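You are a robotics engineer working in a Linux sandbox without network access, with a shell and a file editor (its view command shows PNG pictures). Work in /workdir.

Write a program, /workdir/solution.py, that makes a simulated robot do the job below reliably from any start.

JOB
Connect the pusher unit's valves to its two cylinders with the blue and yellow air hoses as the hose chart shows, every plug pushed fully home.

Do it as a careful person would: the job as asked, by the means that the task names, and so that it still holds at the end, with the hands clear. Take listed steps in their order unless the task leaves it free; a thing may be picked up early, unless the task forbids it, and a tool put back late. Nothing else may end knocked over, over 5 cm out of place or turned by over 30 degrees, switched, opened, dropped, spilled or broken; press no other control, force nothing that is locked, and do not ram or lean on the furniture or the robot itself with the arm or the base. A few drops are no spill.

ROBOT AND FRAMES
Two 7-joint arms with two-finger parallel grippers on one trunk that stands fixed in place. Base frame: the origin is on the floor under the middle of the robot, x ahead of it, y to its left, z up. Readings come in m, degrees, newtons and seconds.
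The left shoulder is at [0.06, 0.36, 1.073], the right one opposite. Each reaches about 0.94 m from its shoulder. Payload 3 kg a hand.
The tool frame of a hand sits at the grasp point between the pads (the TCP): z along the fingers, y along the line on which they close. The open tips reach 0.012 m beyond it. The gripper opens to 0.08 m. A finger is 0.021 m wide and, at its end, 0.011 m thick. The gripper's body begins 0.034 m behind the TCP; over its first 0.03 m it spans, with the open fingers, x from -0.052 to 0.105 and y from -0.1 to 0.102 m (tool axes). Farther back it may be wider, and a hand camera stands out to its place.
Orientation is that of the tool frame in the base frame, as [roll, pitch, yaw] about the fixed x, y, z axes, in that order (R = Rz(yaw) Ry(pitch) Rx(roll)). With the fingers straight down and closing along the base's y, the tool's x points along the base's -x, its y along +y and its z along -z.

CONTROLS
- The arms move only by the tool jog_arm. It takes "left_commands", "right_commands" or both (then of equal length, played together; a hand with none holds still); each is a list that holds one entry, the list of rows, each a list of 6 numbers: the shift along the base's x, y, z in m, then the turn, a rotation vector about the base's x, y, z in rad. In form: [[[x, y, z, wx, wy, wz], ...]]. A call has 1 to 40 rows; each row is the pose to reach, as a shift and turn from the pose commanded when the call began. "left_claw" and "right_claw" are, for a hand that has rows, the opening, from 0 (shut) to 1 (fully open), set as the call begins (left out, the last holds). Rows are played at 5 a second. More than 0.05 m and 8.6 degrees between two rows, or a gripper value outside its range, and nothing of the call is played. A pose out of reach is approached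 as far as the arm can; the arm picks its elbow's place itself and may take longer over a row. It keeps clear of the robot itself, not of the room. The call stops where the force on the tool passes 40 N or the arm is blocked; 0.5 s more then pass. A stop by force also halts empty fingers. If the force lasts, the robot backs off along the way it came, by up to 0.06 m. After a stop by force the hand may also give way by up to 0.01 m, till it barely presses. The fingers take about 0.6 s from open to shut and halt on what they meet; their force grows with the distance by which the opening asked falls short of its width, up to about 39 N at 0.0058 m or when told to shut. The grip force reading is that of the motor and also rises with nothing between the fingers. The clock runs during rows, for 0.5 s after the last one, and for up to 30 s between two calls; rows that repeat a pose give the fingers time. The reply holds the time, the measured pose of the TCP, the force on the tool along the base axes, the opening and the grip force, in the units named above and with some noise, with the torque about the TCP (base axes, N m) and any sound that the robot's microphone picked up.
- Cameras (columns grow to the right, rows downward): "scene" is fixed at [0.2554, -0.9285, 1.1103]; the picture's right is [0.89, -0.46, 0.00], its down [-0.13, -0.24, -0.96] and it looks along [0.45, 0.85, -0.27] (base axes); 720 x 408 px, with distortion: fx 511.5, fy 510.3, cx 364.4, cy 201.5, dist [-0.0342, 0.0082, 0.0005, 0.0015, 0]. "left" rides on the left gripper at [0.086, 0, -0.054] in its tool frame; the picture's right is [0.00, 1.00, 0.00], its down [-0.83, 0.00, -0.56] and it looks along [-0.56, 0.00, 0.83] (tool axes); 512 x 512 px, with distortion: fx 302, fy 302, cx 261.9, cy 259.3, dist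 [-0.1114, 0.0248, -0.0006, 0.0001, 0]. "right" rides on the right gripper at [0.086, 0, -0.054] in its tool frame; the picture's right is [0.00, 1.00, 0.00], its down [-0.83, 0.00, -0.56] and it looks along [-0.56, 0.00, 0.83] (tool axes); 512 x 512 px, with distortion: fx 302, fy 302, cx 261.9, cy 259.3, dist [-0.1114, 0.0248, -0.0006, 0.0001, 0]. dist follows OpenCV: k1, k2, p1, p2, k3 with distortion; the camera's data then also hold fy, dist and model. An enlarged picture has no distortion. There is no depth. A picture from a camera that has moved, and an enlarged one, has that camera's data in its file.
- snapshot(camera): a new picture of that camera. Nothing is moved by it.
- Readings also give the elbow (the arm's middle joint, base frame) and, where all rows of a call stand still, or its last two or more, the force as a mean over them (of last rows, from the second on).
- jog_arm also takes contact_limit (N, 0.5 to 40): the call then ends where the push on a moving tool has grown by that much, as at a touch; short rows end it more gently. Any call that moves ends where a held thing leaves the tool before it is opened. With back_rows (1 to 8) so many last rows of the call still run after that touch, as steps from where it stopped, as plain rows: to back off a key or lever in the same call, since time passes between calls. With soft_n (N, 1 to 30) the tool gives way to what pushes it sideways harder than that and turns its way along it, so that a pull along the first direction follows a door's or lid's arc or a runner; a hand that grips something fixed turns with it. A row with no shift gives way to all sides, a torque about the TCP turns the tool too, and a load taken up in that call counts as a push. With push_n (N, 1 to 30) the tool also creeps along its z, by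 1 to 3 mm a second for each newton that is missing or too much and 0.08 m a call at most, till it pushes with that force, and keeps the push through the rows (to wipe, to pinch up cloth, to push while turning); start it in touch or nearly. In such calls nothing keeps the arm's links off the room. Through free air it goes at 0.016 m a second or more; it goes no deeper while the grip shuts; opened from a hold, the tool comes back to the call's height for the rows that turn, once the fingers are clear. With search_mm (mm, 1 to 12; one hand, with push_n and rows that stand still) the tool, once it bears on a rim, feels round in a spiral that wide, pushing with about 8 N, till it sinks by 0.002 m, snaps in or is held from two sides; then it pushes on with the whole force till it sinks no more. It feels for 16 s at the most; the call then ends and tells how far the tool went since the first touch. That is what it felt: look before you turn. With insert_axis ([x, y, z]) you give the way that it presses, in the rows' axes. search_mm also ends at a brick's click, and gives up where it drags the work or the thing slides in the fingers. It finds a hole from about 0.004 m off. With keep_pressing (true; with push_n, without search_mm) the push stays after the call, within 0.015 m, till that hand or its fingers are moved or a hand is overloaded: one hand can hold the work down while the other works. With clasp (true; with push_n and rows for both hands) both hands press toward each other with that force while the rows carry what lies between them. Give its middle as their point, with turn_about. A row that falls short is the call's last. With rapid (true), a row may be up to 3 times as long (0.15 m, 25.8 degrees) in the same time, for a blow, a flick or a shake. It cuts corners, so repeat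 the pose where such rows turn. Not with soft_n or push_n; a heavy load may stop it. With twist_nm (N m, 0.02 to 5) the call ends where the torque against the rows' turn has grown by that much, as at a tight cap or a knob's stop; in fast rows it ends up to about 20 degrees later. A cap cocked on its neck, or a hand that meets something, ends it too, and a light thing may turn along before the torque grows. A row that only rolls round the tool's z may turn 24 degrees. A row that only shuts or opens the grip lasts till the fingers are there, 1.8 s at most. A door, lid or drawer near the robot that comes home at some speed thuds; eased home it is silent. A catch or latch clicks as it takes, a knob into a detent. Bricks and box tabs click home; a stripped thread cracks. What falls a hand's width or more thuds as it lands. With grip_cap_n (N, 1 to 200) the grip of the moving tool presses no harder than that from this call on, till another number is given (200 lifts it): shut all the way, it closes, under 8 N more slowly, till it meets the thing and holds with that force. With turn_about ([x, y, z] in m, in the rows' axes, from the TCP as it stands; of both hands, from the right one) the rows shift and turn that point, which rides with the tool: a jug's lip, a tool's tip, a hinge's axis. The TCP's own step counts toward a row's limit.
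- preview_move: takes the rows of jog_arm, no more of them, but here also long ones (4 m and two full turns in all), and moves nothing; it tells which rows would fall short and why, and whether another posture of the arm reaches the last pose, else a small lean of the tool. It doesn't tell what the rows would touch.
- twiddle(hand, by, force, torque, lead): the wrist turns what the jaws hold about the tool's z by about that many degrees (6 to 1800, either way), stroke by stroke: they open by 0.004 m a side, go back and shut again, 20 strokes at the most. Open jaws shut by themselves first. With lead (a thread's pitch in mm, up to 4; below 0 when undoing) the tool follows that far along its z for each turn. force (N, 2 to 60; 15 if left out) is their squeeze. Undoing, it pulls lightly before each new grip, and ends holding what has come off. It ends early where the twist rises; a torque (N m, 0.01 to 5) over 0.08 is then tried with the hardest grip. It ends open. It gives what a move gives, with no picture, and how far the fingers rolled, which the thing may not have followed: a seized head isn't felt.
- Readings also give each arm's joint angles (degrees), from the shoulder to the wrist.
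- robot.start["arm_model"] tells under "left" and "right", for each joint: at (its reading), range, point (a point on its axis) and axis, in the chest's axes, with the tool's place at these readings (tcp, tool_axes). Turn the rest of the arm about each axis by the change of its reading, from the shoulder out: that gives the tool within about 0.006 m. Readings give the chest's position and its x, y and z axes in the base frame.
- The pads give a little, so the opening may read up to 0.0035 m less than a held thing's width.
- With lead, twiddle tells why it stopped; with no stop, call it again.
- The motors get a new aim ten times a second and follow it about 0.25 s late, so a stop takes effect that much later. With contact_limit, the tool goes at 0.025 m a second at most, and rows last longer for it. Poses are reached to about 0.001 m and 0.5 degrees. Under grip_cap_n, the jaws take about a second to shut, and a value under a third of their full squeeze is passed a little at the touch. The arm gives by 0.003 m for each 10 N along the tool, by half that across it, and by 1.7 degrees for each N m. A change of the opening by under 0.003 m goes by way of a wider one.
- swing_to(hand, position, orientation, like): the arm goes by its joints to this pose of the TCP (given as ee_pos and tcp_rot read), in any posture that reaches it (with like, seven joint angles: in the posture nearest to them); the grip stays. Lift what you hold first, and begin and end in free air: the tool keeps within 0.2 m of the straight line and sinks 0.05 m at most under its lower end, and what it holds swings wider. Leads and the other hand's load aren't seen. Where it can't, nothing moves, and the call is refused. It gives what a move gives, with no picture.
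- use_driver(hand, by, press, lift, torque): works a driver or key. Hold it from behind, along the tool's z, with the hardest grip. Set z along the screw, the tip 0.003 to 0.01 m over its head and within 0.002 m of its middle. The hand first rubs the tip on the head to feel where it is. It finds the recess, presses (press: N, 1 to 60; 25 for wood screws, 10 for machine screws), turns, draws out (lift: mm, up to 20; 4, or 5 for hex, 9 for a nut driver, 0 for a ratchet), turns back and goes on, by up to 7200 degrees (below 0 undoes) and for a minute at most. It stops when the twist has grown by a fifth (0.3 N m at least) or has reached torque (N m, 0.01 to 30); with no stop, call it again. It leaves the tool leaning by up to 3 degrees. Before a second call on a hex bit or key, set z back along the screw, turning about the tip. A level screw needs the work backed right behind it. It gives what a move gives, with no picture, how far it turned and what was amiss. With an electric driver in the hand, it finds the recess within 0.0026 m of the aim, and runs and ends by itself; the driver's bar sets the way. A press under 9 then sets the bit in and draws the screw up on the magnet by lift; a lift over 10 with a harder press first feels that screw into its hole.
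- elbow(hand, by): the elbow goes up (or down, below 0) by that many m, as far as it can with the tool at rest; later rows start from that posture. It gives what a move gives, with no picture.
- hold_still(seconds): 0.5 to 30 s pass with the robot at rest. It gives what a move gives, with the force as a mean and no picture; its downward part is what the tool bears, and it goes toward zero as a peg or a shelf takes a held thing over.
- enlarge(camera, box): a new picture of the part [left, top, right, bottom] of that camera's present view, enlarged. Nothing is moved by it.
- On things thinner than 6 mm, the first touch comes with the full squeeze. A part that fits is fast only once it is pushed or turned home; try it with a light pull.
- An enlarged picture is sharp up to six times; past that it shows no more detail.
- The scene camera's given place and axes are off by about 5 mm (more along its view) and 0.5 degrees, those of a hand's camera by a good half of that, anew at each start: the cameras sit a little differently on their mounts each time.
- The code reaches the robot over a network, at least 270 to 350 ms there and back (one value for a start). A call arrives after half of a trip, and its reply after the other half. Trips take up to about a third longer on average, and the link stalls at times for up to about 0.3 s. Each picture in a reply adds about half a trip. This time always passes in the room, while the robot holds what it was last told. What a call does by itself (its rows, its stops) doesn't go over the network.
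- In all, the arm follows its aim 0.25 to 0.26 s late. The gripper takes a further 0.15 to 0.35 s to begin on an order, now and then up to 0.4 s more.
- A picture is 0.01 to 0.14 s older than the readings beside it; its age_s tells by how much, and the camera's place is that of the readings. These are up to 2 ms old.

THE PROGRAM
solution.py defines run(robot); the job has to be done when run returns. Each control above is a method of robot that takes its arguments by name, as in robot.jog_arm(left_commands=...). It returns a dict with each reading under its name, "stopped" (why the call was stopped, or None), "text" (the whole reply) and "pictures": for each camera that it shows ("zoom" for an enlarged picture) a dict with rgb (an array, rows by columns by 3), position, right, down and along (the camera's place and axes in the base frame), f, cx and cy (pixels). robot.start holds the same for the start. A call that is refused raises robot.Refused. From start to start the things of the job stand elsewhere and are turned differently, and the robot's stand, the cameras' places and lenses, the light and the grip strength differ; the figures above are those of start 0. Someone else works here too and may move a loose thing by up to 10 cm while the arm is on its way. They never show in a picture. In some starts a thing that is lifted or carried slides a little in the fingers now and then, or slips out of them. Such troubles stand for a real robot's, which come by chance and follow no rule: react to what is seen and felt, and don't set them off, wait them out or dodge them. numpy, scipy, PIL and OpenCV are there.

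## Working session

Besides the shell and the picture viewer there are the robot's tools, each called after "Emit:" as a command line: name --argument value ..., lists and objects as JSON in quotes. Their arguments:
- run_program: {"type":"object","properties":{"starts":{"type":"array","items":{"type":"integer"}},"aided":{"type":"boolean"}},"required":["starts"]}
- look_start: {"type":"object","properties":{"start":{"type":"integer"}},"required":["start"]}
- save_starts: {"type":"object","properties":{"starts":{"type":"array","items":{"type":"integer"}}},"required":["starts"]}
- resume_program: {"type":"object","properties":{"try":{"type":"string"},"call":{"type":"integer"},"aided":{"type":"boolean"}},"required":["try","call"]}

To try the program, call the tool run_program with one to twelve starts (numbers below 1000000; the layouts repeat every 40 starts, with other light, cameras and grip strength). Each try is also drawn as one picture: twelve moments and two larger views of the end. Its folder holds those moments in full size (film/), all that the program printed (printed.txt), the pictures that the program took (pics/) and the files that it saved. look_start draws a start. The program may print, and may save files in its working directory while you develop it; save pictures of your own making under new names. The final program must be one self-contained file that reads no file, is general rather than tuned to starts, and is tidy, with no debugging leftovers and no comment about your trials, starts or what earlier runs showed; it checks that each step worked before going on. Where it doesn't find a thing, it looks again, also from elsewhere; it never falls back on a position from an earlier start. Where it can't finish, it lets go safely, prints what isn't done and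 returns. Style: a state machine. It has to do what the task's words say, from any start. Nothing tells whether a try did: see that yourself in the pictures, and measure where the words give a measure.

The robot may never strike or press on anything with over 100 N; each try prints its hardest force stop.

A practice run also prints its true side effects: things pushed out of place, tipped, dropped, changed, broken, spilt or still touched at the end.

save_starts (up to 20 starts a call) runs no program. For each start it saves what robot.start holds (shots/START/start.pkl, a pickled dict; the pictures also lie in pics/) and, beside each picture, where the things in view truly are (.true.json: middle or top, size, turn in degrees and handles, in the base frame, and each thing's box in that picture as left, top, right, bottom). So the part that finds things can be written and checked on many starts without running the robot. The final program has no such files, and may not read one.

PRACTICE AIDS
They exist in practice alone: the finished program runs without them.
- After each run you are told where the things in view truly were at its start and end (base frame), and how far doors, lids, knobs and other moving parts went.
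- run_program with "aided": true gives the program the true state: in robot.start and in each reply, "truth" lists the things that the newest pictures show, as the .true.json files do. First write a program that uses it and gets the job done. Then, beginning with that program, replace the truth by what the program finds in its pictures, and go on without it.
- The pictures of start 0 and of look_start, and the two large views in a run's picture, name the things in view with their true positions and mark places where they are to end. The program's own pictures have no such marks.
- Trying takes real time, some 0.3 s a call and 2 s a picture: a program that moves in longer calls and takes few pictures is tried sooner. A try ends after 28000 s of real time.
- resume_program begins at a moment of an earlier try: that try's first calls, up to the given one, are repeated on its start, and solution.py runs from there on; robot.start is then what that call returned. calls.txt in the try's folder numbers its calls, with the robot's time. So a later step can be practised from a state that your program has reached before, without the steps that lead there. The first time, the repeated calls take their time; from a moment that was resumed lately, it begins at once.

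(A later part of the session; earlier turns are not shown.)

```bash
cd /workdir; cat src/b2_hoses.py
```

```text
# ---------------------------------------------------------------- finding plugs

@dataclass
class Plug:
    """front is the middle of the barrel's front face; heading and pitch (degrees) point to the stem's tip."""
    colour: int
    front: np.ndarray
    heading: float
    pitch: float = 0.0
    quality: float = 0.0
    port: str = None

    @property
    def frame(self):
        return Frame(self.front, turn("z", self.heading) @ turn("y", -self.pitch))

    def along(self, distance):
        return self.front + np.multiply.outer(distance, direction(self.heading, self.pitch))

    def moved(self, motion):
        axis = motion.R @ direction(self.heading, self.pitch)
        return Plug(self.colour, motion.outer(self.front), np.degrees(np.arctan2(axis[1], axis[0])),
                    np.degrees(np.arcsin(np.clip(axis[2], -1, 1))), self.quality)


def barrel_outline(view, plug, count=56):
    """Points on the barrel's outline in this view, in the plug's frame, and the outward normals in the picture."""
    angles = np.linspace(0, 2 * np.pi, 32, endpoint=False)
    rims = np.concatenate([np.c_[np.full(32, -back), radius * np.cos(angles), radius * np.sin(angles)]
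                           for back, radius in ((0, BARREL_R), (SHOULDER, BARREL_R), (BARREL, NECK_R))])
    pixels = view.project(plug.frame.outer(rims))
    hull = cv2.convexHull(pixels.astype(np.float32), returnPoints=False).ravel()
    hull = np.r_[hull, hull[0]]
    run = np.r_[0, np.cumsum(np.linalg.norm(np.diff(pixels[hull], axis=0), axis=1))]
    stations = (np.arange(count) + 0.5) / count * run[-1]
    points = np.stack([np.interp(stations, run, rims[hull, k]) for k in range(3)], -1)
    edge = view.project(plug.frame.outer(points))
    tangent = np.roll(edge, -1, 0) - np.roll(edge, 1, 0)
    normals = tangent[:, ::-1] * [1, -1] / (np.linalg.norm(tangent, axis=1, keepdims=True) + 1e-9)
    return points, normals * np.sign(((edge - edge.mean(0)) * normals).sum())


def outline_contrast(views, plug, places, axes, band):
    """For each trial pose near the plug's: how much more colour lies just inside its outline than just outside."""
    total, weight = np.zeros(len(places)), 1e-6
    for view in views:
        points, normals = barrel_outline(view, plug)
        seen = sample(view.clear, view.project(plug.frame.outer(points))) > 0.99
        if seen.mean() < 0.5:
            continue
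        pixels = view.project(places[:, None] + np.einsum("bij,nj->bni", axes, points[seen]))
        reach = max(band / view.pixel_size(plug.front), 2.0)
        for share in (0.3, 0.65, 1.0):
            offset = share * reach * normals[seen]
            mask = view.masks[plug.colour]
            total += (sample(mask, pixels - offset) - sample(mask, pixels + offset)).sum(1)
            weight += seen.sum()
    return total / weight


def fit_plug(views, plug, spread, band=0.003, rounds=7, trials=160):
    """Moves the plug till its outline fits the views. spread: how far to search along, across and up (m),
    and in heading and pitch (degrees)."""
    rng = np.random.default_rng(0)
    pivot = SHOULDER / 2
    root = np.diag(np.array(spread, float))
    for k in range(rounds):
        noise = rng.standard_normal((trials // 2, 5)) @ root
        steps = np.r_[noise, -noise]
        angles = np.c_[-plug.pitch - steps[:, 4], plug.heading + steps[:, 3]]
        axes = Rotation.from_euler("yz", angles, degrees=True).as_matrix()
        middles = plug.along(-pivot) + steps[:, :3] @ turn("z", plug.heading).T
        contrast = outline_contrast(views, plug, middles + pivot * axes[:, :, 0], axes, band * 0.87 ** k)
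        elite = steps[np.argsort(-contrast)[:trials // 8]]
        step = elite.mean(0)
        root = np.r_[elite - step, 0.7 * step[None].repeat(len(elite), 0)] / np.sqrt(len(elite))
        root = np.linalg.qr(root, mode="r")
        middle = plug.along(-pivot) + turn("z", plug.heading) @ step[:3]
        heading, pitch = wrap(plug.heading + step[3]), plug.pitch + step[4]
        plug = Plug(plug.colour, middle + pivot * direction(heading, pitch), heading, pitch)
    plug.quality = outline_contrast(views, plug, plug.front[None], plug.frame.R[None], band)[0]
    return plug


def fit_held_plug(view, plug):
    """How a plug sits between the fingers, seen from behind: sideways, up and in pitch, by its outline's edges."""
    points, normals = barrel_outline(view, plug, 72)
    rgb = cv2.GaussianBlur(view.rgb.astype(np.float32), (0, 0), 1.0)
    inward = normals / view.pixel_size(plug.front)
    pivot = np.array([-SHOULDER / 2, 0, 0])
    best = np.zeros(3)
    for scale in (1.0, 0.3):
        steps = best + scale * box_corners(np.linspace(-0.0024, 0.0024, 13), np.linspace(-0.005, 0.005, 31),
                                           np.linspace(-15, 15, 21))
        axes = Rotation.from_euler("y", -steps[:, 2:], degrees=True).as_matrix()
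        moved = np.einsum("bij,nj->bni", axes, points - pivot) + pivot + np.c_[0 * steps[:, 0], steps[:, :2]][:, None]
        pixels = view.project(plug.frame.outer(moved))
        inner, outer = (sample(rgb, pixels + side * 0.0004 * scale ** 0.5 * inward) for side in (-1, 1))
        edge = np.linalg.norm(inner - outer, axis=-1) / (np.linalg.norm(inner + outer, axis=-1) / 2 + 30)
        coloured = sample(view.masks[plug.colour], pixels - 0.0012 * inward)
        score = (np.tanh(edge / 0.35) * (0.3 + 0.7 * coloured)).mean(1)
        k = np.argmax(score - 8 * np.abs(steps[:, 1]) - 0.003 * np.abs(steps[:, 2]))
        best = steps[k]
    middle = plug.frame.outer(pivot + [0, *best[:2]])
    pitch = plug.pitch + best[2]
    return Plug(plug.colour, middle - pivot[0] * direction(plug.heading, pitch), plug.heading, pitch, score[k])


class Volume:
    """For each cell of the space over the table and each colour: how badly a hose there would fit the views."""
    ORIGIN = np.array([-0.32, -0.48, TABLE + TUBE_R])
    CELL = np.array([0.0015, 0.0015, 0.003])
    SHAPE = (232, 640, 30)
    UNSEEN = 0.9

    def __init__(self, views):
        nx, ny, nz = self.SHAPE
        coarse = np.stack(np.meshgrid(np.arange(nx // 4) * 4 + 1.5, np.arange(ny // 4) * 4 + 1.5, [0.0],
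                                      indexing="ij"), -1)[:, :, 0]
        total = np.zeros((nz, nx, ny, 3), np.float32)
        for view in views:
            own = [cv2.GaussianBlur(mask, (0, 0), 1.0) for mask in view.masks]
            costs = [-np.log(0.1 + 0.9 * np.maximum(own[c], 0.35 * own[1 - c])) for c in (BLUE, YELLOW)]
            layers = (np.dstack(costs + [np.ones_like(view.clear)]) * view.clear[..., None]).astype(np.float32)
            for z in range(nz):
                pixels = view.project(self.ORIGIN + (coarse + [0, 0, z]) * self.CELL).astype(np.float32)
                total[z] += cv2.remap(layers, cv2.resize(pixels, (ny, nx)), None, cv2.INTER_LINEAR)
        self.cost = [(total[..., c] + 0.15 * self.UNSEEN) / (total[..., 2] + 0.15) for c in (BLUE, YELLOW)]

    def at(self, colour, points):
        cells = np.round((points - self.ORIGIN) / self.CELL).astype(int)
        kept = np.clip(cells, 0, np.array(self.SHAPE) - 1)
        return np.where((cells == kept).all(-1), self.cost[colour][kept[..., 2], kept[..., 0], kept[..., 1]], 2.3)


def plug_template(heading):
    """Weights around a barrel's front, seen from above: colour on the barrel and its tube, none beside and ahead."""
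    ticks = np.arange(-30, 31) * Volume.CELL[0]
    x, y = np.meshgrid(ticks, ticks, indexing="ij")
    c, s, _ = direction(heading)
    along, across = x * c + y * s, np.abs(y * c - x * s)
    parts = [(0.45, -0.022, -0.002, 0.003, 0.006), (0.35, -0.028, -0.001, 0, 0.003), (0.2, -0.042, -0.032, 0, 0.002),
             (-0.35, -0.024, 0, 0.0095, 0.0125), (-0.35, 0.004, 0.011, 0, 0.006), (-0.2, -0.041, -0.034, 0.0055, 0.009)]
    template = np.zeros(x.shape, np.float32)
    for weight, back, ahead, inner, outer in parts:
        part = (along > back) & (along < ahead) & (across >= inner) & (across < outer)
        template += weight * part / part.sum()
    return template


def filled_ports(views):
    """The ports from which a barrel is seen to stick out."""
    filled = set()
    for name, (_, colour) in PORTS.items():
        barrel = Plug(colour, port_place(name), 0.0).along(np.linspace(-0.008, -0.026, 5))
        seen = np.array([sample(view.clear, view.project(barrel)) for view in views])
        coloured = np.array([sample(view.masks[colour], view.project(barrel)) for view in views])
        if np.median((seen * coloured).sum(0) / (seen.sum(0) + 0.15)) > 0.45:
            filled.add(name)
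    return filled


def find_plugs(views, volume, bench, colour):
    """Everything that looks like a plug of this colour, in a port or not, the best first."""
    headings, levels = np.arange(0, 360, 12), (1, 3, 6, 9)
    templates = [plug_template(heading) for heading in headings]
    match = np.array([[cv2.filter2D(np.exp(-volume.cost[colour][z]), -1, template) for template in templates]
                      for z in levels]).reshape(-1, *Volume.SHAPE[:2])
    best, which = match.max(0), match.argmax(0)
    peaks = np.argwhere((best >= cv2.dilate(best, np.ones((7, 7)))) & (best > 0.42))
    plugs = [Plug(colour, port_place(name), 0.0, quality=1.0, port=name) for name in PORTS
             if PORTS[name][1] == colour and name in bench.filled]
    guesses = []
    places = Volume.ORIGIN[:2] + Volume.CELL[:2] * peaks
    peaks = peaks[(bench.table_margin(places) > -0.008) | (np.abs(places[:, 1]) < 0.3)]
    for i, j in sorted(peaks.tolist(), key=lambda cell: -best[cell[0], cell[1]])[:16]:
        level, k = divmod(which[i, j], len(headings))
        guess = Plug(colour, Volume.ORIGIN + Volume.CELL * [i, j, levels[level] + 0.5], wrap(headings[k]))
        if guess.front[0] < 0.012 and all(np.linalg.norm(guess.along(-0.012) - plug.along(-0.012)) > 0.018
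                                          for plug in plugs):
            guesses.append(guess)
    fits = [fit_plug(views, guess, (0.002, 0.0012, 0.002, 5, 4), rounds=6, trials=128) for guess in guesses]
    for plug in sorted(fits, key=lambda fit: -fit.quality):
        new = all(np.linalg.norm(plug.along(-0.012) - other.along(-0.012)) > 0.009
                  or abs(wrap(plug.heading - other.heading)) > 60 for other in plugs)
        taken = any(other.port and np.linalg.norm(plug.along(-0.012) - other.along(-0.016)) < 0.014 for other in plugs)
        if new and not taken and plug.quality > 0.2:
            plugs.append(plug)
    return plugs


# ---------------------------------------------------------------- following hoses

# A hose is described by evenly spaced nodes. The first four and the last four lie on the plugs.
NODES, LINK = 35, 0.0122
PLUG_NODES = np.array([0.0064, -0.0058, -0.018, -BARREL])       # their places ahead of the barrel's front
GRIP_NODES = (2, NODES - 3)


@dataclass
class Hose:
    """path runs along the tube from the first plug; the second plug is None if it was not found."""
    plugs: tuple
    path: np.ndarray
    cost: float
    doubtful: bool = False      # another pairing of the plugs fits the views nearly as well
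    burdens: tuple = ()         # for each crossing: the node, the other hose's index, the chance that it is on top

    @property
    def colour(self):
        return self.plugs[0].colour

    @property
    def ports(self):
        return tuple(plug and plug.port for plug in self.plugs)

    def reversed(self):
        return Hose(self.plugs[::-1], self.path[::-1], self.cost, self.doubtful)

    def contradicts(self, other):
        """Whether the other hose joins just one of this one's plugs to a different plug."""
        if not all(self.plugs + other.plugs):
            return False
        return sum(np.linalg.norm(p.along(-0.012) - q.along(-0.012)) < 0.009
                   for p in self.plugs for q in other.plugs) == 1

    def nodes(self):
        """Where the far part was not seen, it is taken to run straight on."""
        first, second = self.plugs
        onward = self.path[-1] - self.path[-2]
        line = np.r_[first.along(PLUG_NODES[3:]), self.path[1:-1],
                     second.along(PLUG_NODES[3:]) if second else [self.path[-1] + 80 * onward]]
        run = np.r_[0, np.cumsum(np.linalg.norm(np.diff(line, axis=0), axis=1))]
        stations = np.linspace(0, run[-1], NODES - 6) if second else LINK * np.arange(NODES - 3)
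        tube = np.stack([np.interp(stations, run, line[:, k]) for k in range(3)], -1)
        far_plug = [second.along(PLUG_NODES[2::-1])] if second else []
        return np.concatenate([first.along(PLUG_NODES[:3]), tube] + far_plug)


TRACE_STEP = 0.006


def best_per_cell(cells, cost, keep):
    """Indices of the cheapest states in each cell, so many at the most."""
    key = np.round(cells).astype(np.int64) @ (1009 ** np.arange(cells.shape[1]))
    order = np.lexsort((cost, key))
    first = np.r_[True, np.diff(key[order]) != 0]
    rank = np.arange(len(order)) - np.maximum.accumulate(np.where(first, np.arange(len(order)), 0))
    return order[rank < keep]


def follow_tube(volume, plug, others):
    """Beam search along the tube: the best way to each of the other plugs at a hose's length, and the best
    way with no plug at its end."""
    bends = np.array([(a, b) for a in (-28, -17, -10, -6, -2.5, 0, 2.5, 6, 10, 17, 28) for b in (-6, 0, 6)], float)
    bend_cost = 0.25 * (bends[:, 0] / 12) ** 2 + 0.06 * (bends[:, 1] / 6) ** 2
    shifts = np.array([[0, y, z] for y in (-0.0015, 0, 0.0015) for z in (-0.002, 0, 0.002)])
    paths = plug.frame.outer(shifts + [-BARREL, 0, 0])[:, None]
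    angles = np.tile([plug.heading + 180.0, -0.5 * plug.pitch], (len(paths), 1))
    cost = np.zeros(len(paths))
    full = round(TUBE / TRACE_STEP)
    hoses, loose = {}, None
    for n in range(1, full + 4):
        parent = np.repeat(np.arange(len(paths)), len(bends))
        angles = (angles[:, None] + bends).reshape(-1, 2)
        points = paths[parent, -1] + TRACE_STEP * direction(angles[:, 0], angles[:, 1])
        lying = points[:, 2] < Volume.ORIGIN[2]
        points[lying, 2], angles[lying, 1] = Volume.ORIGIN[2], 0.0
        height = points[:, 2] - Volume.ORIGIN[2]
        cost = ((cost[:, None] + bend_cost).ravel() + volume.at(plug.colour, points)
                + 2.0 * height + (0.0 if plug.port else np.minimum(12 * height, 0.06)))
        kept = np.flatnonzero(cost < cost.min() + 9)
        kept = kept[best_per_cell(np.c_[points / [0.002, 0.002, 0.004], angles / [5, 12]][kept], cost[kept], 1)]
        kept = kept[best_per_cell(points[kept, :2] / 0.012, cost[kept], 60)]
        kept = kept[np.argsort(cost[kept])[:500]]
        paths, angles, cost = np.concatenate([paths[parent[kept]], points[kept, None]], 1), angles[kept], cost[kept]
        given_up = cost[0] + 0.55 * (full - n) + 14
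        if n <= full and (loose is None or given_up < loose.cost):
            loose = Hose((plug, None), paths[0], given_up)
        if cost[0] > 40:
            break
        if n < full - 3:
            continue
        for k, other in enumerate(others):
            gap = np.linalg.norm(paths[:, -1] - other.along(-BARREL), axis=1)
            total = (cost * full / n + (gap / 0.004) ** 2 + (wrap(angles[:, 0] - other.heading) / 25) ** 2
                     + ((n - full) * TRACE_STEP / 0.007) ** 2)
            if k not in hoses or total.min() < hoses[k].cost:
                hoses[k] = Hose((plug, other), paths[total.argmin()], total.min())
    return [hose for hose in hoses.values() if hose.cost < 45] + [loose]


def crossings(views, hose, other):
    """The nodes at which the hose crosses the other one, and the chance that it lies underneath."""
    stations = np.arange(0, NODES - 1, 0.125)
    lines = [np.stack([np.interp(stations, np.arange(NODES), axis) for axis in each.nodes().T], -1)
             for each in (hose, other)]
    gaps, nearest = cKDTree(lines[1][:, :2]).query(lines[0][:, :2])
    for i in np.flatnonzero((gaps < 0.003) & (gaps <= minimum_filter1d(gaps, 41))):
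        pieces = [line[max(at - 8, 0):at + 9] for line, at in zip(lines, (i, nearest[i]))]
        evidence = (lines[1][nearest[i], 2] - lines[0][i, 2]) / 0.004
        if hose.colour != other.colour:
            covered = [np.mean([sample(view.masks[1 - colour] - view.masks[colour], view.project(piece)).max()
                                for view in views]) for colour, piece in zip((hose.colour, other.colour), pieces)]
            evidence += 3 * (covered[0] - covered[1])
        yield round(i / 8), 0.5 + 0.5 * np.tanh(evidence)


def ways_from(volume, plug, plugs, filled):
    """The hoses that may start at this plug. A finished one can only lead to the partner port."""
    finished = [other for other in plugs if other.port and PARTNER[other.port] in filled]
    if not any(plug is other for other in finished):
        return follow_tube(volume, plug, [other for other in plugs
                                          if not any(other is taken for taken in finished + [plug])])
    partners = [other for other in finished if other.port == PARTNER[plug.port]]
    *traced, loose = follow_tube(volume, plug, partners)
    return traced or [Hose((plug, partners[0]), loose.path, 45.0, doubtful=True) if partners else loose]


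def find_hoses(views, bench):
    """The two hoses of each colour that explain the views best; fewer if they are not to be seen."""
    volume = Volume(views)
    found = []
    for colour in (BLUE, YELLOW):
        plugs = find_plugs(views, volume, bench, colour)[:14]
        options = [hose for plug in plugs for hose in ways_from(volume, plug, plugs, bench.filled)]
        for hose in options:
            hose.cost += sum(25 * max(0.6 - (plug.quality if plug else 0.3), 0) for plug in hose.plugs)
        options = [hose for hose in options if hose.cost < 44 or hose.ports[0]]
        choices = [(hose.cost + 55, [hose]) for hose in options]
        for a, b in combinations(options, 2):
            if all(np.linalg.norm(p.along(-0.012) - q.along(-0.012)) > 0.009
                   for p in a.plugs for q in b.plugs if p and q):
                shared = (cKDTree(a.path).query(b.path)[0] < 0.0035).sum()
                choices.append((a.cost + b.cost + 0.7 * shared, [a, b]))
        choices = [(cost - 100 * sum(bool(port) for hose in hoses for port in hose.ports), hoses)
                   for cost, hoses in choices]
        best_cost, best = min(choices, key=lambda choice: choice[0], default=(0, []))
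        for hose in best:
            hose.doubtful |= any(hose.contradicts(other) for cost, hoses in choices if cost < best_cost + 7
                                 for other in hoses)
        found += [hose.reversed() if hose.ports[1] and not hose.ports[0] else hose for hose in best]
    for hose in found:
        hose.burdens = [(node, j, above) for j, other in enumerate(found) if other is not hose
                        for node, above in crossings(views, hose, other)]
    return found


def still_there(view, hose, node):
    """Whether the view shows the hose's colour along the piece around this node."""
    piece = hose.nodes()[max(node - 4, 1):min(node + 5, NODES - 1)]
    pixels = view.project(piece)
    seen = sample(view.clear, pixels) > 0.5
    slack = 2 * int(0.003 / view.pixel_size(piece.mean(0))) + 1
    colour = sample(cv2.dilate(view.masks[hose.colour], np.ones((slack, slack))), pixels[seen])
    return not seen.any() or np.mean(colour > 0.5) > 0.6
```

```bash
cd /workdir; ls runs/035 | head -20; for d in runs/035/*/; do echo -n "$d: "; grep -h "held:" $(find $d -name log.txt) | sed -E 's/.*held: d \[([^]]*)\].*dp ([-0-9.]+) q ([0-9.]+)/\1|\2|\3/' | awk -F'[,|]' '{printf "(%s,%s,%s q%s) ", $2,$3,$4,$5}'; echo; done
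```

```text
runs/035/*/: ls: cannot access 'runs/035': No such file or directory
find: ‘runs/035/*/’: No such file or directory
```

```bash
cd /workdir; cat src/b4_plan.py
```

```text
# ---------------------------------------------------------------- choosing the next step

SLACK_LENGTH = 0.17             # the length over which the table's friction outweighs the tube's stiffness
PLUG_FRICTION = 3.5             # a plug drags so many times harder than a like length of tube
HALF_NODES = np.arange(2 * NODES - 1) / 2
THICKNESS = np.interp(np.minimum(HALF_NODES, HALF_NODES[::-1]), [0, 0.5, 2.5, 3.5], [0.006, 0.007, 0.007, TUBE_R])
# For either end of a hose: the share of a push at each node that it may have to go along with.
END_SHARES = np.interp(np.abs(np.arange(NODES) - [[0], [NODES - 1]]), [8, 18], [1.2, 0.7])
HARMLESS = 0.6                  # the harm that a connection may do without tidying being considered
WORTHWHILE = 0.45               # the least gain for which a hose is tidied
SKIM = 0.0016                   # how far above the table the fingertips sweep
OVER_TUBES = 0.0048             # how much higher the fingertips are held to pass over a lying tube
HANG = 0.36                     # the height from which a hose that is held by one plug hangs clear of the table
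LANES = -0.11 - 0.01 * np.arange(12)    # the places in x at which the tail of a hanging hose may be laid down


def link_angles(nodes):
    steps = np.diff(nodes, axis=-2)
    return np.unwrap(np.arctan2(steps[..., 1], steps[..., 0]), axis=-1)


def drag(nodes, held, goals, anchored, aloft):
    """Where a springy hose on a rough table goes when one of its nodes is led straight to a goal.

    held and goals have one entry for each trial: the node's index and its new place. anchored: the first plug is
    in a port. aloft: so many nodes are lifted on either side of the held one.
    """
    index, links = np.arange(NODES), np.arange(NODES - 1)
    lever = LINK * ((links < index[:, None]).astype(float) - (links < held[:, None, None]))
    bends = np.diff(np.eye(NODES - 1), axis=0)
    springs = bends.T @ (np.where((links[:-1] < 2) | (links[:-1] > NODES - 5), 30, 1)[:, None] * bends) / LINK
    friction = np.where((index < 4) | (index > NODES - 5), PLUG_FRICTION, 1.0) * LINK / SLACK_LENGTH ** 3
    friction = friction * np.where((np.abs(index - held[:, None]) < aloft) | (anchored & (index < 11)), 0.05, 1.0)
    fixed = anchored & (index < 4)
    friction[:, fixed] = 1e5
    angles = np.tile(link_angles(nodes), (len(held), 1))
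    before = nodes
    for place in np.linspace(nodes[held], goals, 6)[1:, :, None]:
        slide = 0.02
        now = place + lever @ np.stack([np.cos(angles), np.sin(angles)], -1)
        for _ in range(4):
            weighted = np.swapaxes(lever * (friction / (slide + 0.001))[..., None], 1, 2)
            pull = weighted @ (now - before)
            slope = pull[..., 1] * np.cos(angles) - pull[..., 0] * np.sin(angles) + angles @ springs
            curve = (weighted @ lever) * np.cos(angles[:, None] - angles[..., None]) + springs + 3 * np.eye(NODES - 1)
            angles = angles - np.clip(np.linalg.solve(curve, slope[..., None])[..., 0], -0.6, 0.6)
            now = place + lever @ np.stack([np.cos(angles), np.sin(angles)], -1)
            slide = np.linalg.norm(now - before, axis=-1)
        before = np.where(fixed[:, None], nodes, now)
    return now


def table_poses(places, yaw, tilt):
    """Hand poses with the fingertips on the table."""
    return np.stack(np.broadcast_arrays(places[..., 0], places[..., 1], touch_height(tilt), yaw, tilt), -1)


def beside(poses, points):
    """How far points lie ahead of the hand and to its left."""
    offsets = points - poses[..., None, :2]
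    ahead = direction(poses[..., None, 3])
    return (offsets * ahead[..., :2]).sum(-1), offsets[..., 1] * ahead[..., 0] - offsets[..., 0] * ahead[..., 1]


def box_distance(*overhangs):
    """The distance from a box, below zero within it, given how far a point lies beyond it along each axis."""
    overhangs = np.stack(overhangs)
    return np.linalg.norm(np.maximum(overhangs, 0), axis=0) + np.minimum(overhangs.max(0), 0)


def halved(values):
    """Values at the nodes of each hose, with those half way between them put in."""
    doubled = np.repeat(values, 2, axis=-2)
    return (doubled[..., 1:, :] + doubled[..., :-1, :]) / 2


def as_complex(points):
    return (points[..., 0] + 1j * points[..., 1]).astype(np.complex64)


def touching(line, other):
    """From 0 to 1: whether two lines of nodes cross or lie against each other."""
    gaps = np.abs(as_complex(line)[..., :, None] - as_complex(other)[..., None, :])
    return np.clip((0.015 - gaps.min((-1, -2))) / 0.006, 0, 1)


def pushed(before, after):
    """How far the ends of a hose were pushed ahead, which is less sure than pulling."""
    outward = (before[[0, -1]] - before[[3, -4]]) / (3 * LINK)
    return np.maximum(((after - before)[..., [0, -1], :] * outward).sum(-1), 0)


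def outwardness(moves):
    """How much of these moves (complex: x, y) may turn into a move toward the table's edge."""
    return np.maximum(-moves.real, 0) + 0.25 * np.abs(moves.imag)


def plug_grip(nodes, node):
    """The hand's pose for gripping the plug at this node so that it can be pushed into a port."""
    along = nodes[..., node - 1, :] - nodes[..., node + 1, :]
    along = along if node == GRIP_NODES[0] else -along
    return table_poses(nodes[..., node, :], np.degrees(np.arctan2(along[..., 1], along[..., 0])), TILT)


def twisted(nodes, seated):
    """Whether the tail of a hose that sits in this port curls away from the partner, so that it would end crossed."""
    angles = link_angles(nodes)
    return (angles[..., -1] - angles[..., 0]) * (PORTS[PARTNER[seated]][0] - PORTS[seated][0]) > 0


def laying_way(start, port, lane):
    """Hand poses that lift a hose by one plug till it hangs free, swing it over to the port's half of the unit
    and lay it down, so that its tail will lie out to that side on the lane once the plug is in."""
    side, share = np.sign(PORTS[port][0]), np.linspace(0, 1, 10)
    arc = share * np.pi / 2
    across = min(abs(PORTS[port][0]), 0.054) + 0.21 - 0.255 * np.sin(arc)
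    laying = np.stack([np.full_like(arc, lane + 0.025), side * across, 0.04 + 0.235 * np.cos(arc),
                       side * (36 * share ** 2 - 84), TILT * (2 * share - 1)], -1)
    top = np.array([np.clip(start[0], -0.17, -0.12), np.clip(start[1], -0.3, 0.22 if start[3] > 0 else 0.08),
                    HANG, start[3], TILT])
    middle = (top + at_height(laying[0], HANG)) / 2
    middle[[0, 1, 4]] = middle[0] + 0.06 * direction(middle[3])[0], min(middle[1], 0.1), TILT
    over_lane = [at_height(laying[0], HANG), at_height(laying[0], 0.32)]
    return np.r_[[at_height(start, 0.035), top, middle], over_lane, laying]


def tail_grip(port, lane):
    """The hand's pose at the free plug of a hose that has been laid down and plugged into this port."""
    side = np.sign(PORTS[PARTNER[port]][0] - PORTS[port][0])
    return table_poses(np.array([lane, PORTS[port][0] + 0.275 * side]), 90 * side, TILT)


@lru_cache(None)
def laid(port, lane):
    """Where that hose lies."""
    line = np.c_[PLUG_NODES[0] - LINK * np.arange(NODES), np.full(NODES, PORTS[port][0])]
    return drag(line, np.array(GRIP_NODES[1:]), tail_grip(port, lane)[None, :2], True, NODES)[0]


@lru_cache(None)
def loop(port):
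    """Where the finished hose from this port to its partner lies."""
    half = (PORTS[PARTNER[port]][0] - PORTS[port][0]) / 2
    run = np.clip((np.arange(NODES - 1) - (NODES - 2) / 2) * LINK / (0.04 + 1.2 * abs(half)), -1, 1)
    steps = direction(180 - np.sign(half) * 90 * (1 + np.sin(run * np.pi / 2)))[:, :2]
    line = np.r_[[[0, 0]], np.cumsum(LINK * steps, axis=0)]
    return line * [0.96, 2 * half / line[-1, 1]] + [PLUG_NODES[0], PORTS[port][0]]


def short_of(margin, enough, width):
    """From 0 to 1: whether the margin is less than enough."""
    return 0.5 - 0.5 * np.tanh((margin - enough) / width)


@dataclass
class Step:
    """The fingers go down at grip, to a node of the hose. They then bring its plug to the port (connect), push home
    a plug that sticks in the port (reseat), carry the node to the goal (shift) or sweep, shut, along the table to
    the goal (rake). A loose hose is laid out along the lane on its way to the port. wipe: the fingers have to
    roll the tube clear of what lies behind it before they can rake it."""
    kind: str
    hose: Hose
    node: int
    grip: np.ndarray
    goal: np.ndarray
    port: str = None
    lane: float = LANES[5]
    worth: float = 0.0
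    peril: float = 0.0
    wipe: bool = False


class Planner:
    """Weighs each possible step by the layout that it would leave.

    In a good layout each unfinished hose lies well back from the table's edge and has a plug that the fingers can
    get at, and will still get at when the other hoses are in place.
    """

    def __init__(self, bench, hoses, setbacks, tidied, rng):
        self.bench, self.hoses, self.setbacks, self.tidied, self.rng = bench, hoses, setbacks, tidied, rng
        nodes = np.array([hose.nodes() for hose in hoses])
        self.layout, self.heights = nodes[..., :2], nodes[..., 2]
        self.tops = halved(nodes)[..., 2] + THICKNESS - TABLE
        self.lying = self.heights < TABLE + 0.016
        self.ports = [hose.ports for hose in hoses]
        self.anchored = np.array([bool(ends[0]) for ends in self.ports])
        self.unfinished = np.array([not all(ends) for ends in self.ports])
        self.above = np.zeros((len(hoses), len(hoses)))     # the chance that the second hose lies on the first
        for k, hose in enumerate(hoses):
            for _, j, chance in hose.burdens:
                self.above[k, j] = max(self.above[k, j], chance)
        self.troubles_now = self.troubles(self.layout[None], self.ports)[0]
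        self.stuck = [hose.doubtful or not all(hose.plugs) for hose in hoses]

    def finger_rooms(self, poses, layouts, hose, node):
        """The room between the fingers' footprint and each piece of hose, but for the piece that they take."""
        ahead, left = beside(poses[:, None], halved(layouts))
        room = box_distance(np.abs(ahead) - 0.013, np.abs(left) - GAP / 2 - 0.0115) - THICKNESS - 0.001
        room[:, hose] += np.abs(HALF_NODES - np.reshape(node, (-1, 1))) < 4
        return room

    def finger_margin(self, poses, *where):
        """The least of that room, among the pieces that the fingertips don't pass over."""
        tips = poses[:, 2] - touch_height(poses[:, 4])
        return (self.finger_rooms(poses, *where) + (self.tops < tips[:, None, None] + 0.003)).min((1, 2))

    def tip_rooms(self, poses):
        """For each hose: its room beside the shut, tilted fingertips, whose raised front edge may overhang it."""
        ahead, left = beside(poses[:, None], halved(self.layout))
        up = np.minimum(self.tops - THICKNESS, 0.012) + TABLE - poses[:, 2, None, None] - SKIM
        tilt = np.radians(poses[:, 4, None, None])
        across, down = ahead * np.cos(tilt) + up * np.sin(tilt), ahead * np.sin(tilt) - up * np.cos(tilt)
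        return (box_distance(np.abs(across) - 0.0105, np.abs(left) - 0.0125, down - 0.012) - THICKNESS).min(2)

    def reach_margin(self, poses):
        return np.minimum(self.bench.hand_margin(poses), self.bench.table_margin(poses) - 0.006)

    def plug_trouble(self, layouts, k, node):
        """About how many steps of tidying it takes till this plug can be gripped."""
        grip = plug_grip(layouts[:, k], node)
        reach = self.reach_margin(grip)
        rooms = self.finger_rooms(grip, layouts, k, node)
        tall = self.tops > OVER_TUBES + 0.003
        return (short_of(reach, 0.001, 0.006) + np.clip(-10 * reach, 0, 1.5)
                + 0.7 * short_of(rooms.min((1, 2)), 0.002, 0.007) + 0.5 * short_of(rooms[:, tall].min(1), 0.002, 0.007))

    def hose_trouble(self, layouts, k, seated, to_come):
        """The like for a whole hose, of which one plug will do; to_come: the loops that may cover it later."""
        nodes = layouts[:, k]
        if seated:
            plugs = self.plug_trouble(layouts, k, GRIP_NODES[1]) + 1.5 * twisted(nodes, seated)
        else:
            gaps = np.linalg.norm(nodes[:, GRIP_NODES, None] - to_come, axis=-1).min(-1, initial=1).T
            x, y = nodes[:, GRIP_NODES].T
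            inside = (np.abs(y) < 0.2) & (x > -0.16) & (len(to_come) > 0)
            each = [self.plug_trouble(layouts, k, node) for node in GRIP_NODES]
            each = np.array(each) + 0.6 * np.maximum(short_of(gaps, 0.03, 0.015), inside)
            plugs = 0.92 * each.min(0) + 0.08 * np.minimum(each.max(0), 2)
        return plugs + self.danger(nodes, seated)

    def danger(self, nodes, seated):
        """The trouble of lying near the table's edge, over it or on other things."""
        brink = np.maximum(self.bench.edge + 0.04 - nodes[..., 0].min(-1), 0) / 0.03
        astray = 6 * np.maximum(0.005 - self.bench.table_margin(nodes[..., 4 * bool(seated):, :]), 0).sum(-1)
        return astray + brink * np.minimum(brink, 2) * (0.4 if seated else 1.0)

    def shoves(self, layouts, share):
        """How far toward the edge each node may be taken along by the other hoses on their way to these layouts.
        share: how much of its way a hose passes on to one that doesn't lie on top of it."""
        places, moves = as_complex(self.layout), as_complex(layouts - self.layout)
        shoves = np.zeros(moves.shape)
        for k, j in permutations(range(len(places)), 2):
            if self.unfinished[j] and moves[:, k].any():
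                way = np.abs(moves[:, k, :, None])
                heading = moves[:, k, :, None] / (way + 1e-9)
                offsets = (places[j] - places[k, :, None]) * heading.conj()
                met = (np.abs(offsets.imag) < 0.008) & (offsets.real > -0.008)
                rest = met * np.clip(way - offsets.real + 0.006, 0, way) * outwardness(heading)
                shoves[:, j] = np.maximum(shoves[:, j], max(share, self.above[k, j]) * rest.max(1))
        return shoves

    def overhangs(self, shoves):
        """How far each hose may come to stick out over the table's edge through these shoves."""
        ends = (shoves[..., None, :] * END_SHARES).max(-1)
        return np.clip(self.bench.edge + 0.015 + ends - self.layout[:, [0, -1], 0], 0, 2 * ends).max(-1)

    def peril(self, overhangs):
        """A loose hose whose plug passes the edge slides off the table; a plugged one can be fetched back."""
        return (np.where(self.anchored, 18, 60 + 3000 * overhangs) * overhangs * self.unfinished).sum(-1)

    def troubles(self, layouts, ports):
        troubles = np.zeros(layouts.shape[:2])
        done = {port for ends in ports if all(ends) for port in ends}
        to_come = [loop(valve) for valve in VALVES if valve not in done]
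        to_come = np.reshape(to_come if len(to_come) > 1 else [], (-1, 2))[::2]
        for k, ends in enumerate(ports):
            if not all(ends):
                troubles[:, k] = self.hose_trouble(layouts, k, ends[0], to_come)
        return troubles

    def repeats(self, steps, kind, poses):
        """How many of these steps were of this kind and began near these poses."""
        return sum((np.linalg.norm(poses[..., :2] - step.grip[:2], axis=-1) < 0.015) * 1.0
                   for step in steps if step.kind == kind) + np.zeros(poses.shape[:-1])

    def connections(self):
        filled = self.bench.filled
        for k, hose in enumerate(self.hoses):
            seated = hose.ports[0]
            if seated:
                ports = [] if hose.doubtful or PARTNER[seated] in filled else [PARTNER[seated]]
            else:
                ports = [pair[0] for pair in CHART if PORTS[pair[0]][1] == hose.colour and not filled & set(pair)]
            for end, node in enumerate(GRIP_NODES):
                if not hose.plugs[end] or hose.ports[end] or not ports:
                    continue
                grip = plug_grip(self.layout[k], node)
                if not self.lying[k, node] or self.repeats(self.setbacks, "connect", grip) > 1:
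                    self.stuck[k] = True
                elif min(self.reach_margin(grip), self.finger_margin(grip[None], self.layout[None], k, node)) > 0:
                    yield from (self.connection(port, k, node, grip) for port in ports)

    def connection(self, port, k, node, grip):
        """The step that brings this plug to the port; its worth is less the harm that the finished hose would do."""
        hose, seated = self.hoses[k], self.ports[k][0]
        layout, ports = self.layout.copy(), list(self.ports)
        layout[k], ports[k] = loop(port), (port, PARTNER[port])
        troubles = self.troubles(layout[None], ports)[0]
        harm = np.maximum(troubles - self.troubles_now, 0).sum() + 0.5 * self.repeats(self.setbacks, "connect", grip)
        burden = (self.above[k] * np.where(self.unfinished, 1.0, 0.3)).sum()
        if seated:
            layout[k] = loop(seated) - np.linspace(0, [STANDOFF, 0], NODES)
            peril = self.peril(self.overhangs(self.shoves(layout[None], 0.55)))[0]
            harm += 0.1 * troubles.sum() + 1.5 * burden + 1.5 * twisted(self.layout[k], seated)
            return Step("connect", hose, node, grip, grip, port, worth=-harm - peril, peril=peril)
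        shoves = 0.02 * touching(self.layout[k], self.layout) * (np.arange(len(ports)) != k) + 0.04 * self.above[k]
        peril = self.peril(self.overhangs(shoves[:, None]))
        layouts = np.repeat(self.layout[None], len(LANES), 0)
        layouts[:, k] = [laid(port, lane) for lane in LANES]
        tails = np.convolve(self.hose_trouble(layouts, k, port, ()), [0.15, 0.22, 0.26, 0.22, 0.15], "valid")
        burden += 2.5 * (self.anchored & self.unfinished) @ touching(self.layout[k], self.layout[:, 12:])
        harm += 0.1 + 0.25 * troubles.sum() + burden + 0.7 * tails.min() - self.danger(self.layout[k], seated)
        return Step("connect", hose, node, grip, grip, port, LANES[2 + tails.argmin()], -harm - peril, peril)

    def weigh(self, kind, k, nodes, grips, goals, layouts, risk, doubt):
        """These ways to tidy as steps, each with its gain. k and nodes tell where each one takes hold; a hose
        may end farther out than foreseen, by the share doubt of its way."""
        moved = np.linalg.norm(layouts - self.layout, axis=-1)
        kink = np.degrees(np.abs(np.diff(link_angles(layouts) - link_angles(self.layout), axis=-1))).max((1, 2))
        freed = np.clip(moved[:, self.stuck][..., GRIP_NODES].max((1, 2), initial=0) / 0.05, 0, 1)
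        shoves = self.shoves(layouts, 1.0 if kind == "rake" else 0.3)
        upset = np.minimum(25 * shoves[:, self.anchored].max(2, initial=0), 0.6).sum(1)
        if kind == "rake":
            shoves = np.maximum(shoves, 0.85 * outwardness(as_complex(layouts - self.layout)))
        unsure = np.reshape(doubt, (-1, 1, 1)) * np.minimum(moved, 0.08 + 0.4 * np.maximum(moved - 0.08, 0))
        overhangs = np.minimum(self.bench.edge + 0.02 + unsure - layouts[..., 0], unsure).max(2)
        risk = (risk + 0.5 * self.repeats(self.setbacks, kind, grips) + 0.15 * self.repeats(self.tidied, kind, grips)
                + 0.03 * np.maximum(kink - 12, 0) + 300 * moved[:, self.anchored, :4].max((1, 2), initial=0)
                + 0.5 * np.linalg.norm(goals[:, :2] - grips[:, :2], axis=1) + np.abs(goals[:, 3] - grips[:, 3]) / 400
                + upset + self.peril(np.maximum(overhangs, self.overhangs(shoves))))
        worth = (self.troubles_now - self.troubles(layouts, self.ports)).sum(1) + 0.8 * freed - risk
        return [Step(kind, self.hoses[k[i]], nodes[i], grips[i], goals[i], worth=worth[i]) for i in range(len(k))]

    def search(self, try_out, trials, spread):
        """The steps that come of these trials, and of more trials scattered round the best of them."""
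        trials, steps = try_out(trials, 300)
        if not steps:
            return []
        best = trials[np.argsort([-step.worth for step in steps])[:8]]
        trials = np.tile(best, (100, 1))
        return steps + try_out(trials + spread * self.rng.standard_normal(trials.shape), 120)[1]

    def holds(self, k):
        """The nodes of a hose that can be gripped, with the hand's poses there; its plugs come up more often.
        A plug is thick enough to be gripped with the fingertips above the tubes around it."""
        hose, line = self.hoses[k], self.layout[k]
        last = NODES - 6 if all(hose.plugs) else min(len(hose.path) // 2, NODES - 6)
        holds = [(node, 0.0, 0.0) for node in range(min(18, last - 4) if hose.ports[0] else 6, last)]
        holds += [(node, tilt, tips) for node, plug in zip(GRIP_NODES, hose.plugs) if plug and not plug.port
                  for tilt in (0.0, TILT) for tips in (0.0, OVER_TUBES)] * 8
        nodes, tilts, tips = np.repeat(np.reshape(holds, (-1, 3)), 2, axis=0).T
        nodes = nodes.astype(int)
        along = line[nodes + 1] - line[nodes - 1]
        yaws = wrap(np.degrees(np.arctan2(along[:, 1], along[:, 0])) + 180 * (np.arange(len(nodes)) % 2))
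        grips = table_poses(line[nodes], yaws, tilts)
        grips[:, 2] += np.maximum(tips, self.heights[k, nodes] - TABLE - 0.008)
        room = np.minimum(self.reach_margin(grips), self.finger_margin(grips, self.layout[None], k, nodes))
        usable = room > np.where(np.isin(nodes, GRIP_NODES), 0, 0.002)
        return nodes[usable], grips[usable]

    def shifts(self, k):
        """Ways to carry a plug or a piece of tube of hose k to another place. A trial is a hold and a move.
        The hand turns as the hose would by itself, since a hose that is turned by force swings far. The tail of a
        hose that is plugged in has to end well to one side, or it springs out over the table's edge."""
        line, seated = self.layout[k], self.ports[k][0]
        hold_nodes, hold_grips = self.holds(k)

        def try_out(trials, count):
            nodes, grips = hold_nodes[trials[:, 0].astype(int)], hold_grips[trials[:, 0].astype(int)]
            places = grips[:, :2] + trials[:, 1:]
            good = ((self.bench.table_margin(places) > 0.03) & (places[:, 0] > self.bench.edge + 0.035)
                    & (np.linalg.norm(trials[:, 1:], axis=1) > 0.015))
            if seated:
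                good &= np.linalg.norm(places - line[3], axis=1) < 0.92 * LINK * (nodes - 3)
                good &= np.abs(places[:, 1] - line[0, 1]) > 0.23 - LINK * (GRIP_NODES[1] - nodes) * 0.8
            trials, nodes, grips, places = (values[good][:count] for values in (trials, nodes, grips, places))
            if not len(trials):
                return trials, []
            layouts = np.repeat(self.layout[None], len(nodes), 0)
            layouts[:, k] = drag(line, nodes, places, bool(seated), 7)
            swings = (link_angles(layouts[:, k]) - link_angles(line))[np.arange(len(nodes)), nodes]
            goals = table_poses(places, grips[:, 3] + wrap(np.degrees(swings)), grips[:, 4])
            by_plug = np.isin(nodes, GRIP_NODES)
            goals[:, 2] += OVER_TUBES * (by_plug & (grips[:, 2] > goals[:, 2] + 0.002))
            nearer = (np.linalg.norm(grips[:, None, :2] - line[[0, -1]], axis=-1)
                      - np.linalg.norm(places[:, None] - line[[0, -1]], axis=-1)) * [not seated, 1]
            lengths = np.c_[nodes, NODES - 1 - nodes] / NODES
            risk = (9 * (np.maximum(nearer, pushed(line, layouts[:, k])) * lengths ** 2).sum(1) + 0.5 * ~by_plug
                    + 15 * (grips[:, 2] - touch_height(grips[:, 4])))
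            if seated:
                risk += 25 * np.maximum(0.23 - np.abs(layouts[:, k, GRIP_NODES[1], 1] - line[0, 1]), 0)
            way = np.linspace(grips[:, :2], places, 20, axis=1)
            for j, ends in enumerate(self.ports):
                if j != k and ends[0]:
                    risk += 0.2 * touching(way, self.layout[j])
            good = (self.bench.hand_margin(goals) > 0.002) & (self.finger_margin(goals, layouts, k, nodes) > 0.002)
            steps = self.weigh("shift", np.full(len(nodes), k), nodes, grips, goals, layouts, risk,
                               np.where(by_plug, 0.25, 0.5))
            return trials[good], [step for step, usable in zip(steps, good) if usable]

        if not len(hold_nodes):
            return []
        moves = np.array([(0.04, 0.04), (0.07, 0.14)] * 1500) * self.rng.standard_normal((3000, 2))
        holds = self.rng.integers(len(hold_nodes), size=len(moves))
        return self.search(try_out, np.c_[holds, moves], (0, 0.012, 0.025))

    def rakes(self):
        """Ways to sweep what lies before the shut fingers toward the robot. A trial is a hose, its node,
        how far beyond that the fingers come down, their yaw and the length of the sweep."""
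        traced = np.array([NODES if all(hose.plugs) else len(hose.path) // 2 for hose in self.hoses])

        def try_out(trials, count):
            k, nodes = trials[:, 0].astype(int), np.clip(trials[:, 1], 4, NODES - 5).astype(int)
            beyond, yaws, lengths = trials[:, 2:].T
            ahead = direction(yaws)[:, :2]
            places = self.layout[k, nodes] + beyond[:, None] * ahead
            grips = table_poses(places, yaws, np.where(places[:, 0] > -0.06, RAKE_TILT, TILT))
            goals = table_poses(grips[:, :2] - lengths[:, None] * ahead, yaws, TILT)
            good = (self.lying[k, nodes] & (nodes < traced[k]) & (goals[:, 0] > self.bench.edge + 0.06)
                    & (beyond > -0.004) & (lengths > beyond + 0.015))
            rooms = self.tip_rooms(grips)
            own = np.arange(len(self.hoses)) == k[:, None]
            tight, room = (rooms[own] < 0.002), np.where(own, 1, rooms).min(1)
            good &= (room > -0.001) & ~(tight & (beyond > 0.011))
            good[good] = self.bench.hand_margin(np.linspace(grips[good], goals[good], 6)).min(0) > 0
            risk = 150 * np.maximum(0.003 - room, 0) + tight * (0.15 + 15 * (0.011 - beyond))
            trials, k, nodes, grips, goals, lengths, risk, tight = (
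                values[good][:count] for values in (trials, k, nodes, grips, goals, lengths, risk, tight))
            if not len(trials):
                return trials, []
            layouts = np.repeat(self.layout[None], len(k), 0)
            for j, line in enumerate(self.layout):
                ahead, left = beside(grips, line)
                swept = (np.abs(left) < 0.0125) & (ahead < 0.006 * (k == j)[:, None] - 0.001)
                depth = np.where(swept, ahead + lengths[:, None] + 0.009, -1)
                hit = np.flatnonzero(depth.max(1) > 0)
                if all(self.ports[j]):
                    risk[hit] += 1.5
                elif len(hit):
                    held = depth[hit].argmax(1)
                    ends = line[held] - depth[hit, held, None] * direction(grips[hit, 3])[:, :2]
                    layouts[hit, j] = drag(line, held, ends, bool(self.ports[j][0]), 0)
                    risk[hit] += np.where((held > 3) & (held < NODES - 4) & self.lying[j, held], 0.1, 1.5)
            steps = self.weigh("rake", k, nodes, grips, goals, layouts, risk, 0.25)
            for step, wipe in zip(steps, tight):
                step.wipe = wipe
            return trials, steps

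        hoses = self.rng.choice([k for k, ends in enumerate(self.ports) if not all(ends)], 3000)
        sweeps = self.rng.uniform((4, -0.004, -35, 0.03), (NODES - 4, 0.024, 35, 0.16), (len(hoses), 4))
        sweeps[::2, 2] *= 0.1
        return self.search(try_out, np.c_[hoses, sweeps], (0, 2, 0.002, 5, 0.015))

    def choose(self):
        """Connects where that does no harm, else tidies; the longer it has tidied, the more a step has to gain."""
        connect = max(self.connections(), key=lambda step: step.worth, default=None)
        if connect and -connect.worth < HARMLESS:
            return connect
        tidying = [step for k, ends in enumerate(self.ports) if not all(ends) for step in self.shifts(k)]
        tidy = max(tidying + self.rakes(), key=lambda step: step.worth, default=None)
        if not (connect and tidy):
            return connect or tidy
        needed = WORTHWHILE + 0.01 * len(self.tidied) ** 2 + max(0.2 * connect.worth, -0.5) - 0.8 * connect.peril
        return tidy if tidy.worth > needed else connect
```

```bash
cd /workdir; ls runs | tail -30; for d in runs/035*/; do echo -n "$d: "; grep -h "held:" $(find $d -name log.txt) | sed -E 's/.*held: d \[([^]]*)\].*dp ([-0-9.]+) q ([0-9.]+)/\1|\2|\3/' | awk -F'[,|]' '{printf "(%s,%s,%s q%s) ", $2,$3,$4,$5}'; echo; done
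```

```text
030_start46
030_start47
030_start49
030_start50
030_start51
030_start52
030_start53
031_start28
032_start44
032_start48
032_start54
032_start55
032_start56
032_start57
032_start58
032_start85
033_start54
034_start54
035_start59
035_start60
035_start61
035_start62
035_start63
035_start64
035_start65
035_start66
035_start67
035_start68
035_start69
035_start94
runs/035_start59/: ( 0.5, -0.8,0.0 q0.79) ( 0.6, -0.7,-0.6 q0.69) ( 0.6, 0.1,3.0 q0.76) ( 0.0, 0.3,0.9 q0.66) ( 0.6, -0.6,0.0 q0.68) ( 1.0, -0.5,0.4 q0.58) ( 0.5, -0.3,3.0 q0.75) ( 0.6, -0.5,-1.1 q0.56) 
runs/035_start60/: ( 0.5, -0.7,-1.1 q0.76) ( 0.3, 0.1,-2.4 q0.68) ( 0.3, -0.8,-1.2 q0.71) ( 0.3, -0.6,-2.5 q0.61) ( 0.2, -0.8,-0.9 q0.72) ( 0.4, -1.2,-2.2 q0.68) ( 0.1, -1.4,-1.9 q0.68) ( 0.1, -0.7,-0.9 q0.59) 
runs/035_start61/: ( 0.4, -1.3,-0.5 q0.75) ( 0.2, -1.3,0.1 q0.67) ( 0.5, -0.8,-2.2 q0.59) ( 0.4, -1.2,-0.9 q0.64) ( 0.7, 0.6,6.5 q0.65) ( 0.7, -1.3,-2.5 q0.58) ( 0.4, -1.5,-1.1 q0.71) ( 0.5, -0.7,-1.1 q0.69) 
runs/035_start62/: ( 2.2, -0.9,3.5 q0.74) ( 2.2, -1.0,0.8 q0.62) ( 2.4, -0.4,-4.0 q0.55) ( 0.1, -0.3,0.0 q0.51) ( -0.3, 0.3,0.0 q0.52) ( 2.2, 0.3,-2.4 q0.46) ( 2.4, -0.3,3.9 q0.80) ( 2.0, -0.9,-0.4 q0.64) ( 1.9, -0.7,-2.4 q0.65) ( 2.4, -1.1,-1.7 q0.63) 
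runs/035_start63/: ( -0.1, 1.3,2.4 q0.71) ( 0.2, -0.3,-2.5 q0.64) ( -0.1, 0.1,2.5 q0.74) ( -0.4, -0.4,2.4 q0.70) ( -0.3, 0.8,0.4 q0.63) ( 0.1, 0.1,-1.5 q0.58) ( -0.1, -0.2,1.3 q0.72) ( 0.0, -0.7,-4.0 q0.61) 
runs/035_start64/: ( 1.3, 0.1,-1.5 q0.68) ( 1.3, -1.0,-0.2 q0.64) ( 1.3, -0.7,-4.0 q0.80) ( 1.1, -1.1,-0.6 q0.74) ( 1.1, 0.2,2.4 q0.80) ( 0.9, -0.7,-1.1 q0.62) ( 1.1, -0.3,0.4 q0.73) ( 1.4, -0.2,-2.1 q0.67) 
runs/035_start65/: ( 0.5, -1.1,-2.1 q0.63) ( 0.4, -0.2,-0.2 q0.67) ( 0.5, -0.7,-4.0 q0.58) ( 0.5, -1.1,1.3 q0.75) ( 0.4, -0.5,-1.7 q0.57) ( 0.7, -0.5,0.4 q0.67) ( 0.4, -0.6,0.0 q0.76) ( 0.5, -1.1,-4.5 q0.64) 
runs/035_start66/: ( -0.3, -0.4,1.6 q0.66) ( -0.4, 0.2,0.0 q0.58) ( -0.3, 3.8,4.8 q0.64) ( -0.4, -1.1,-2.2 q0.55) ( -0.2, -0.4,3.6 q0.71) ( -0.1, -0.9,-1.5 q0.56) ( -0.3, -0.4,-0.9 q0.68) ( -0.4, -1.1,0.0 q0.64) 
runs/035_start67/: ( 0.5, 0.5,-0.6 q0.75) ( 0.2, 0.3,-0.2 q0.68) ( 0.5, 0.0,-1.1 q0.69) ( 0.8, 0.0,-4.7 q0.55) ( 0.6, 0.6,1.5 q0.74) ( 0.4, -0.3,-2.1 q0.67) ( 0.4, -0.5,-2.4 q0.72) ( 0.5, -0.1,-0.6 q0.59) 
runs/035_start68/: ( -0.5, -0.7,0.0 q0.72) ( -0.6, -0.9,0.0 q0.58) ( -0.5, -2.1,-1.9 q0.66) ( -0.5, -0.9,-0.4 q0.68) ( -0.4, -1.1,-1.5 q0.66) ( -0.2, -0.5,-3.6 q0.62) ( -0.3, 2.0,8.6 q0.59) ( -0.2, -0.4,-3.9 q0.60) 
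runs/035_start69/: ( 1.0, 0.1,3.5 q0.66) ( 0.7, -0.1,1.3 q0.61) ( 0.8, 0.0,3.9 q0.68) ( 0.5, -0.9,-0.6 q0.60) ( 0.7, -0.5,-1.9 q0.72) ( 0.7, -0.2,2.4 q0.65) ( 1.2, 1.0,5.8 q0.72) ( 1.0, -1.1,-1.1 q0.66) 
runs/035_start94/: ( 1.8, 0.1,0.4 q0.74) ( 1.8, 0.0,-1.5 q0.59) ( 1.8, -1.4,-6.5 q0.62) ( 1.6, -0.4,-3.2 q0.57) ( 1.5, 1.6,-3.0 q0.64) ( 1.8, -1.3,-2.4 q0.54) ( 1.5, -0.6,-0.4 q0.82) ( 1.5, -0.3,-1.8 q0.64) 
```

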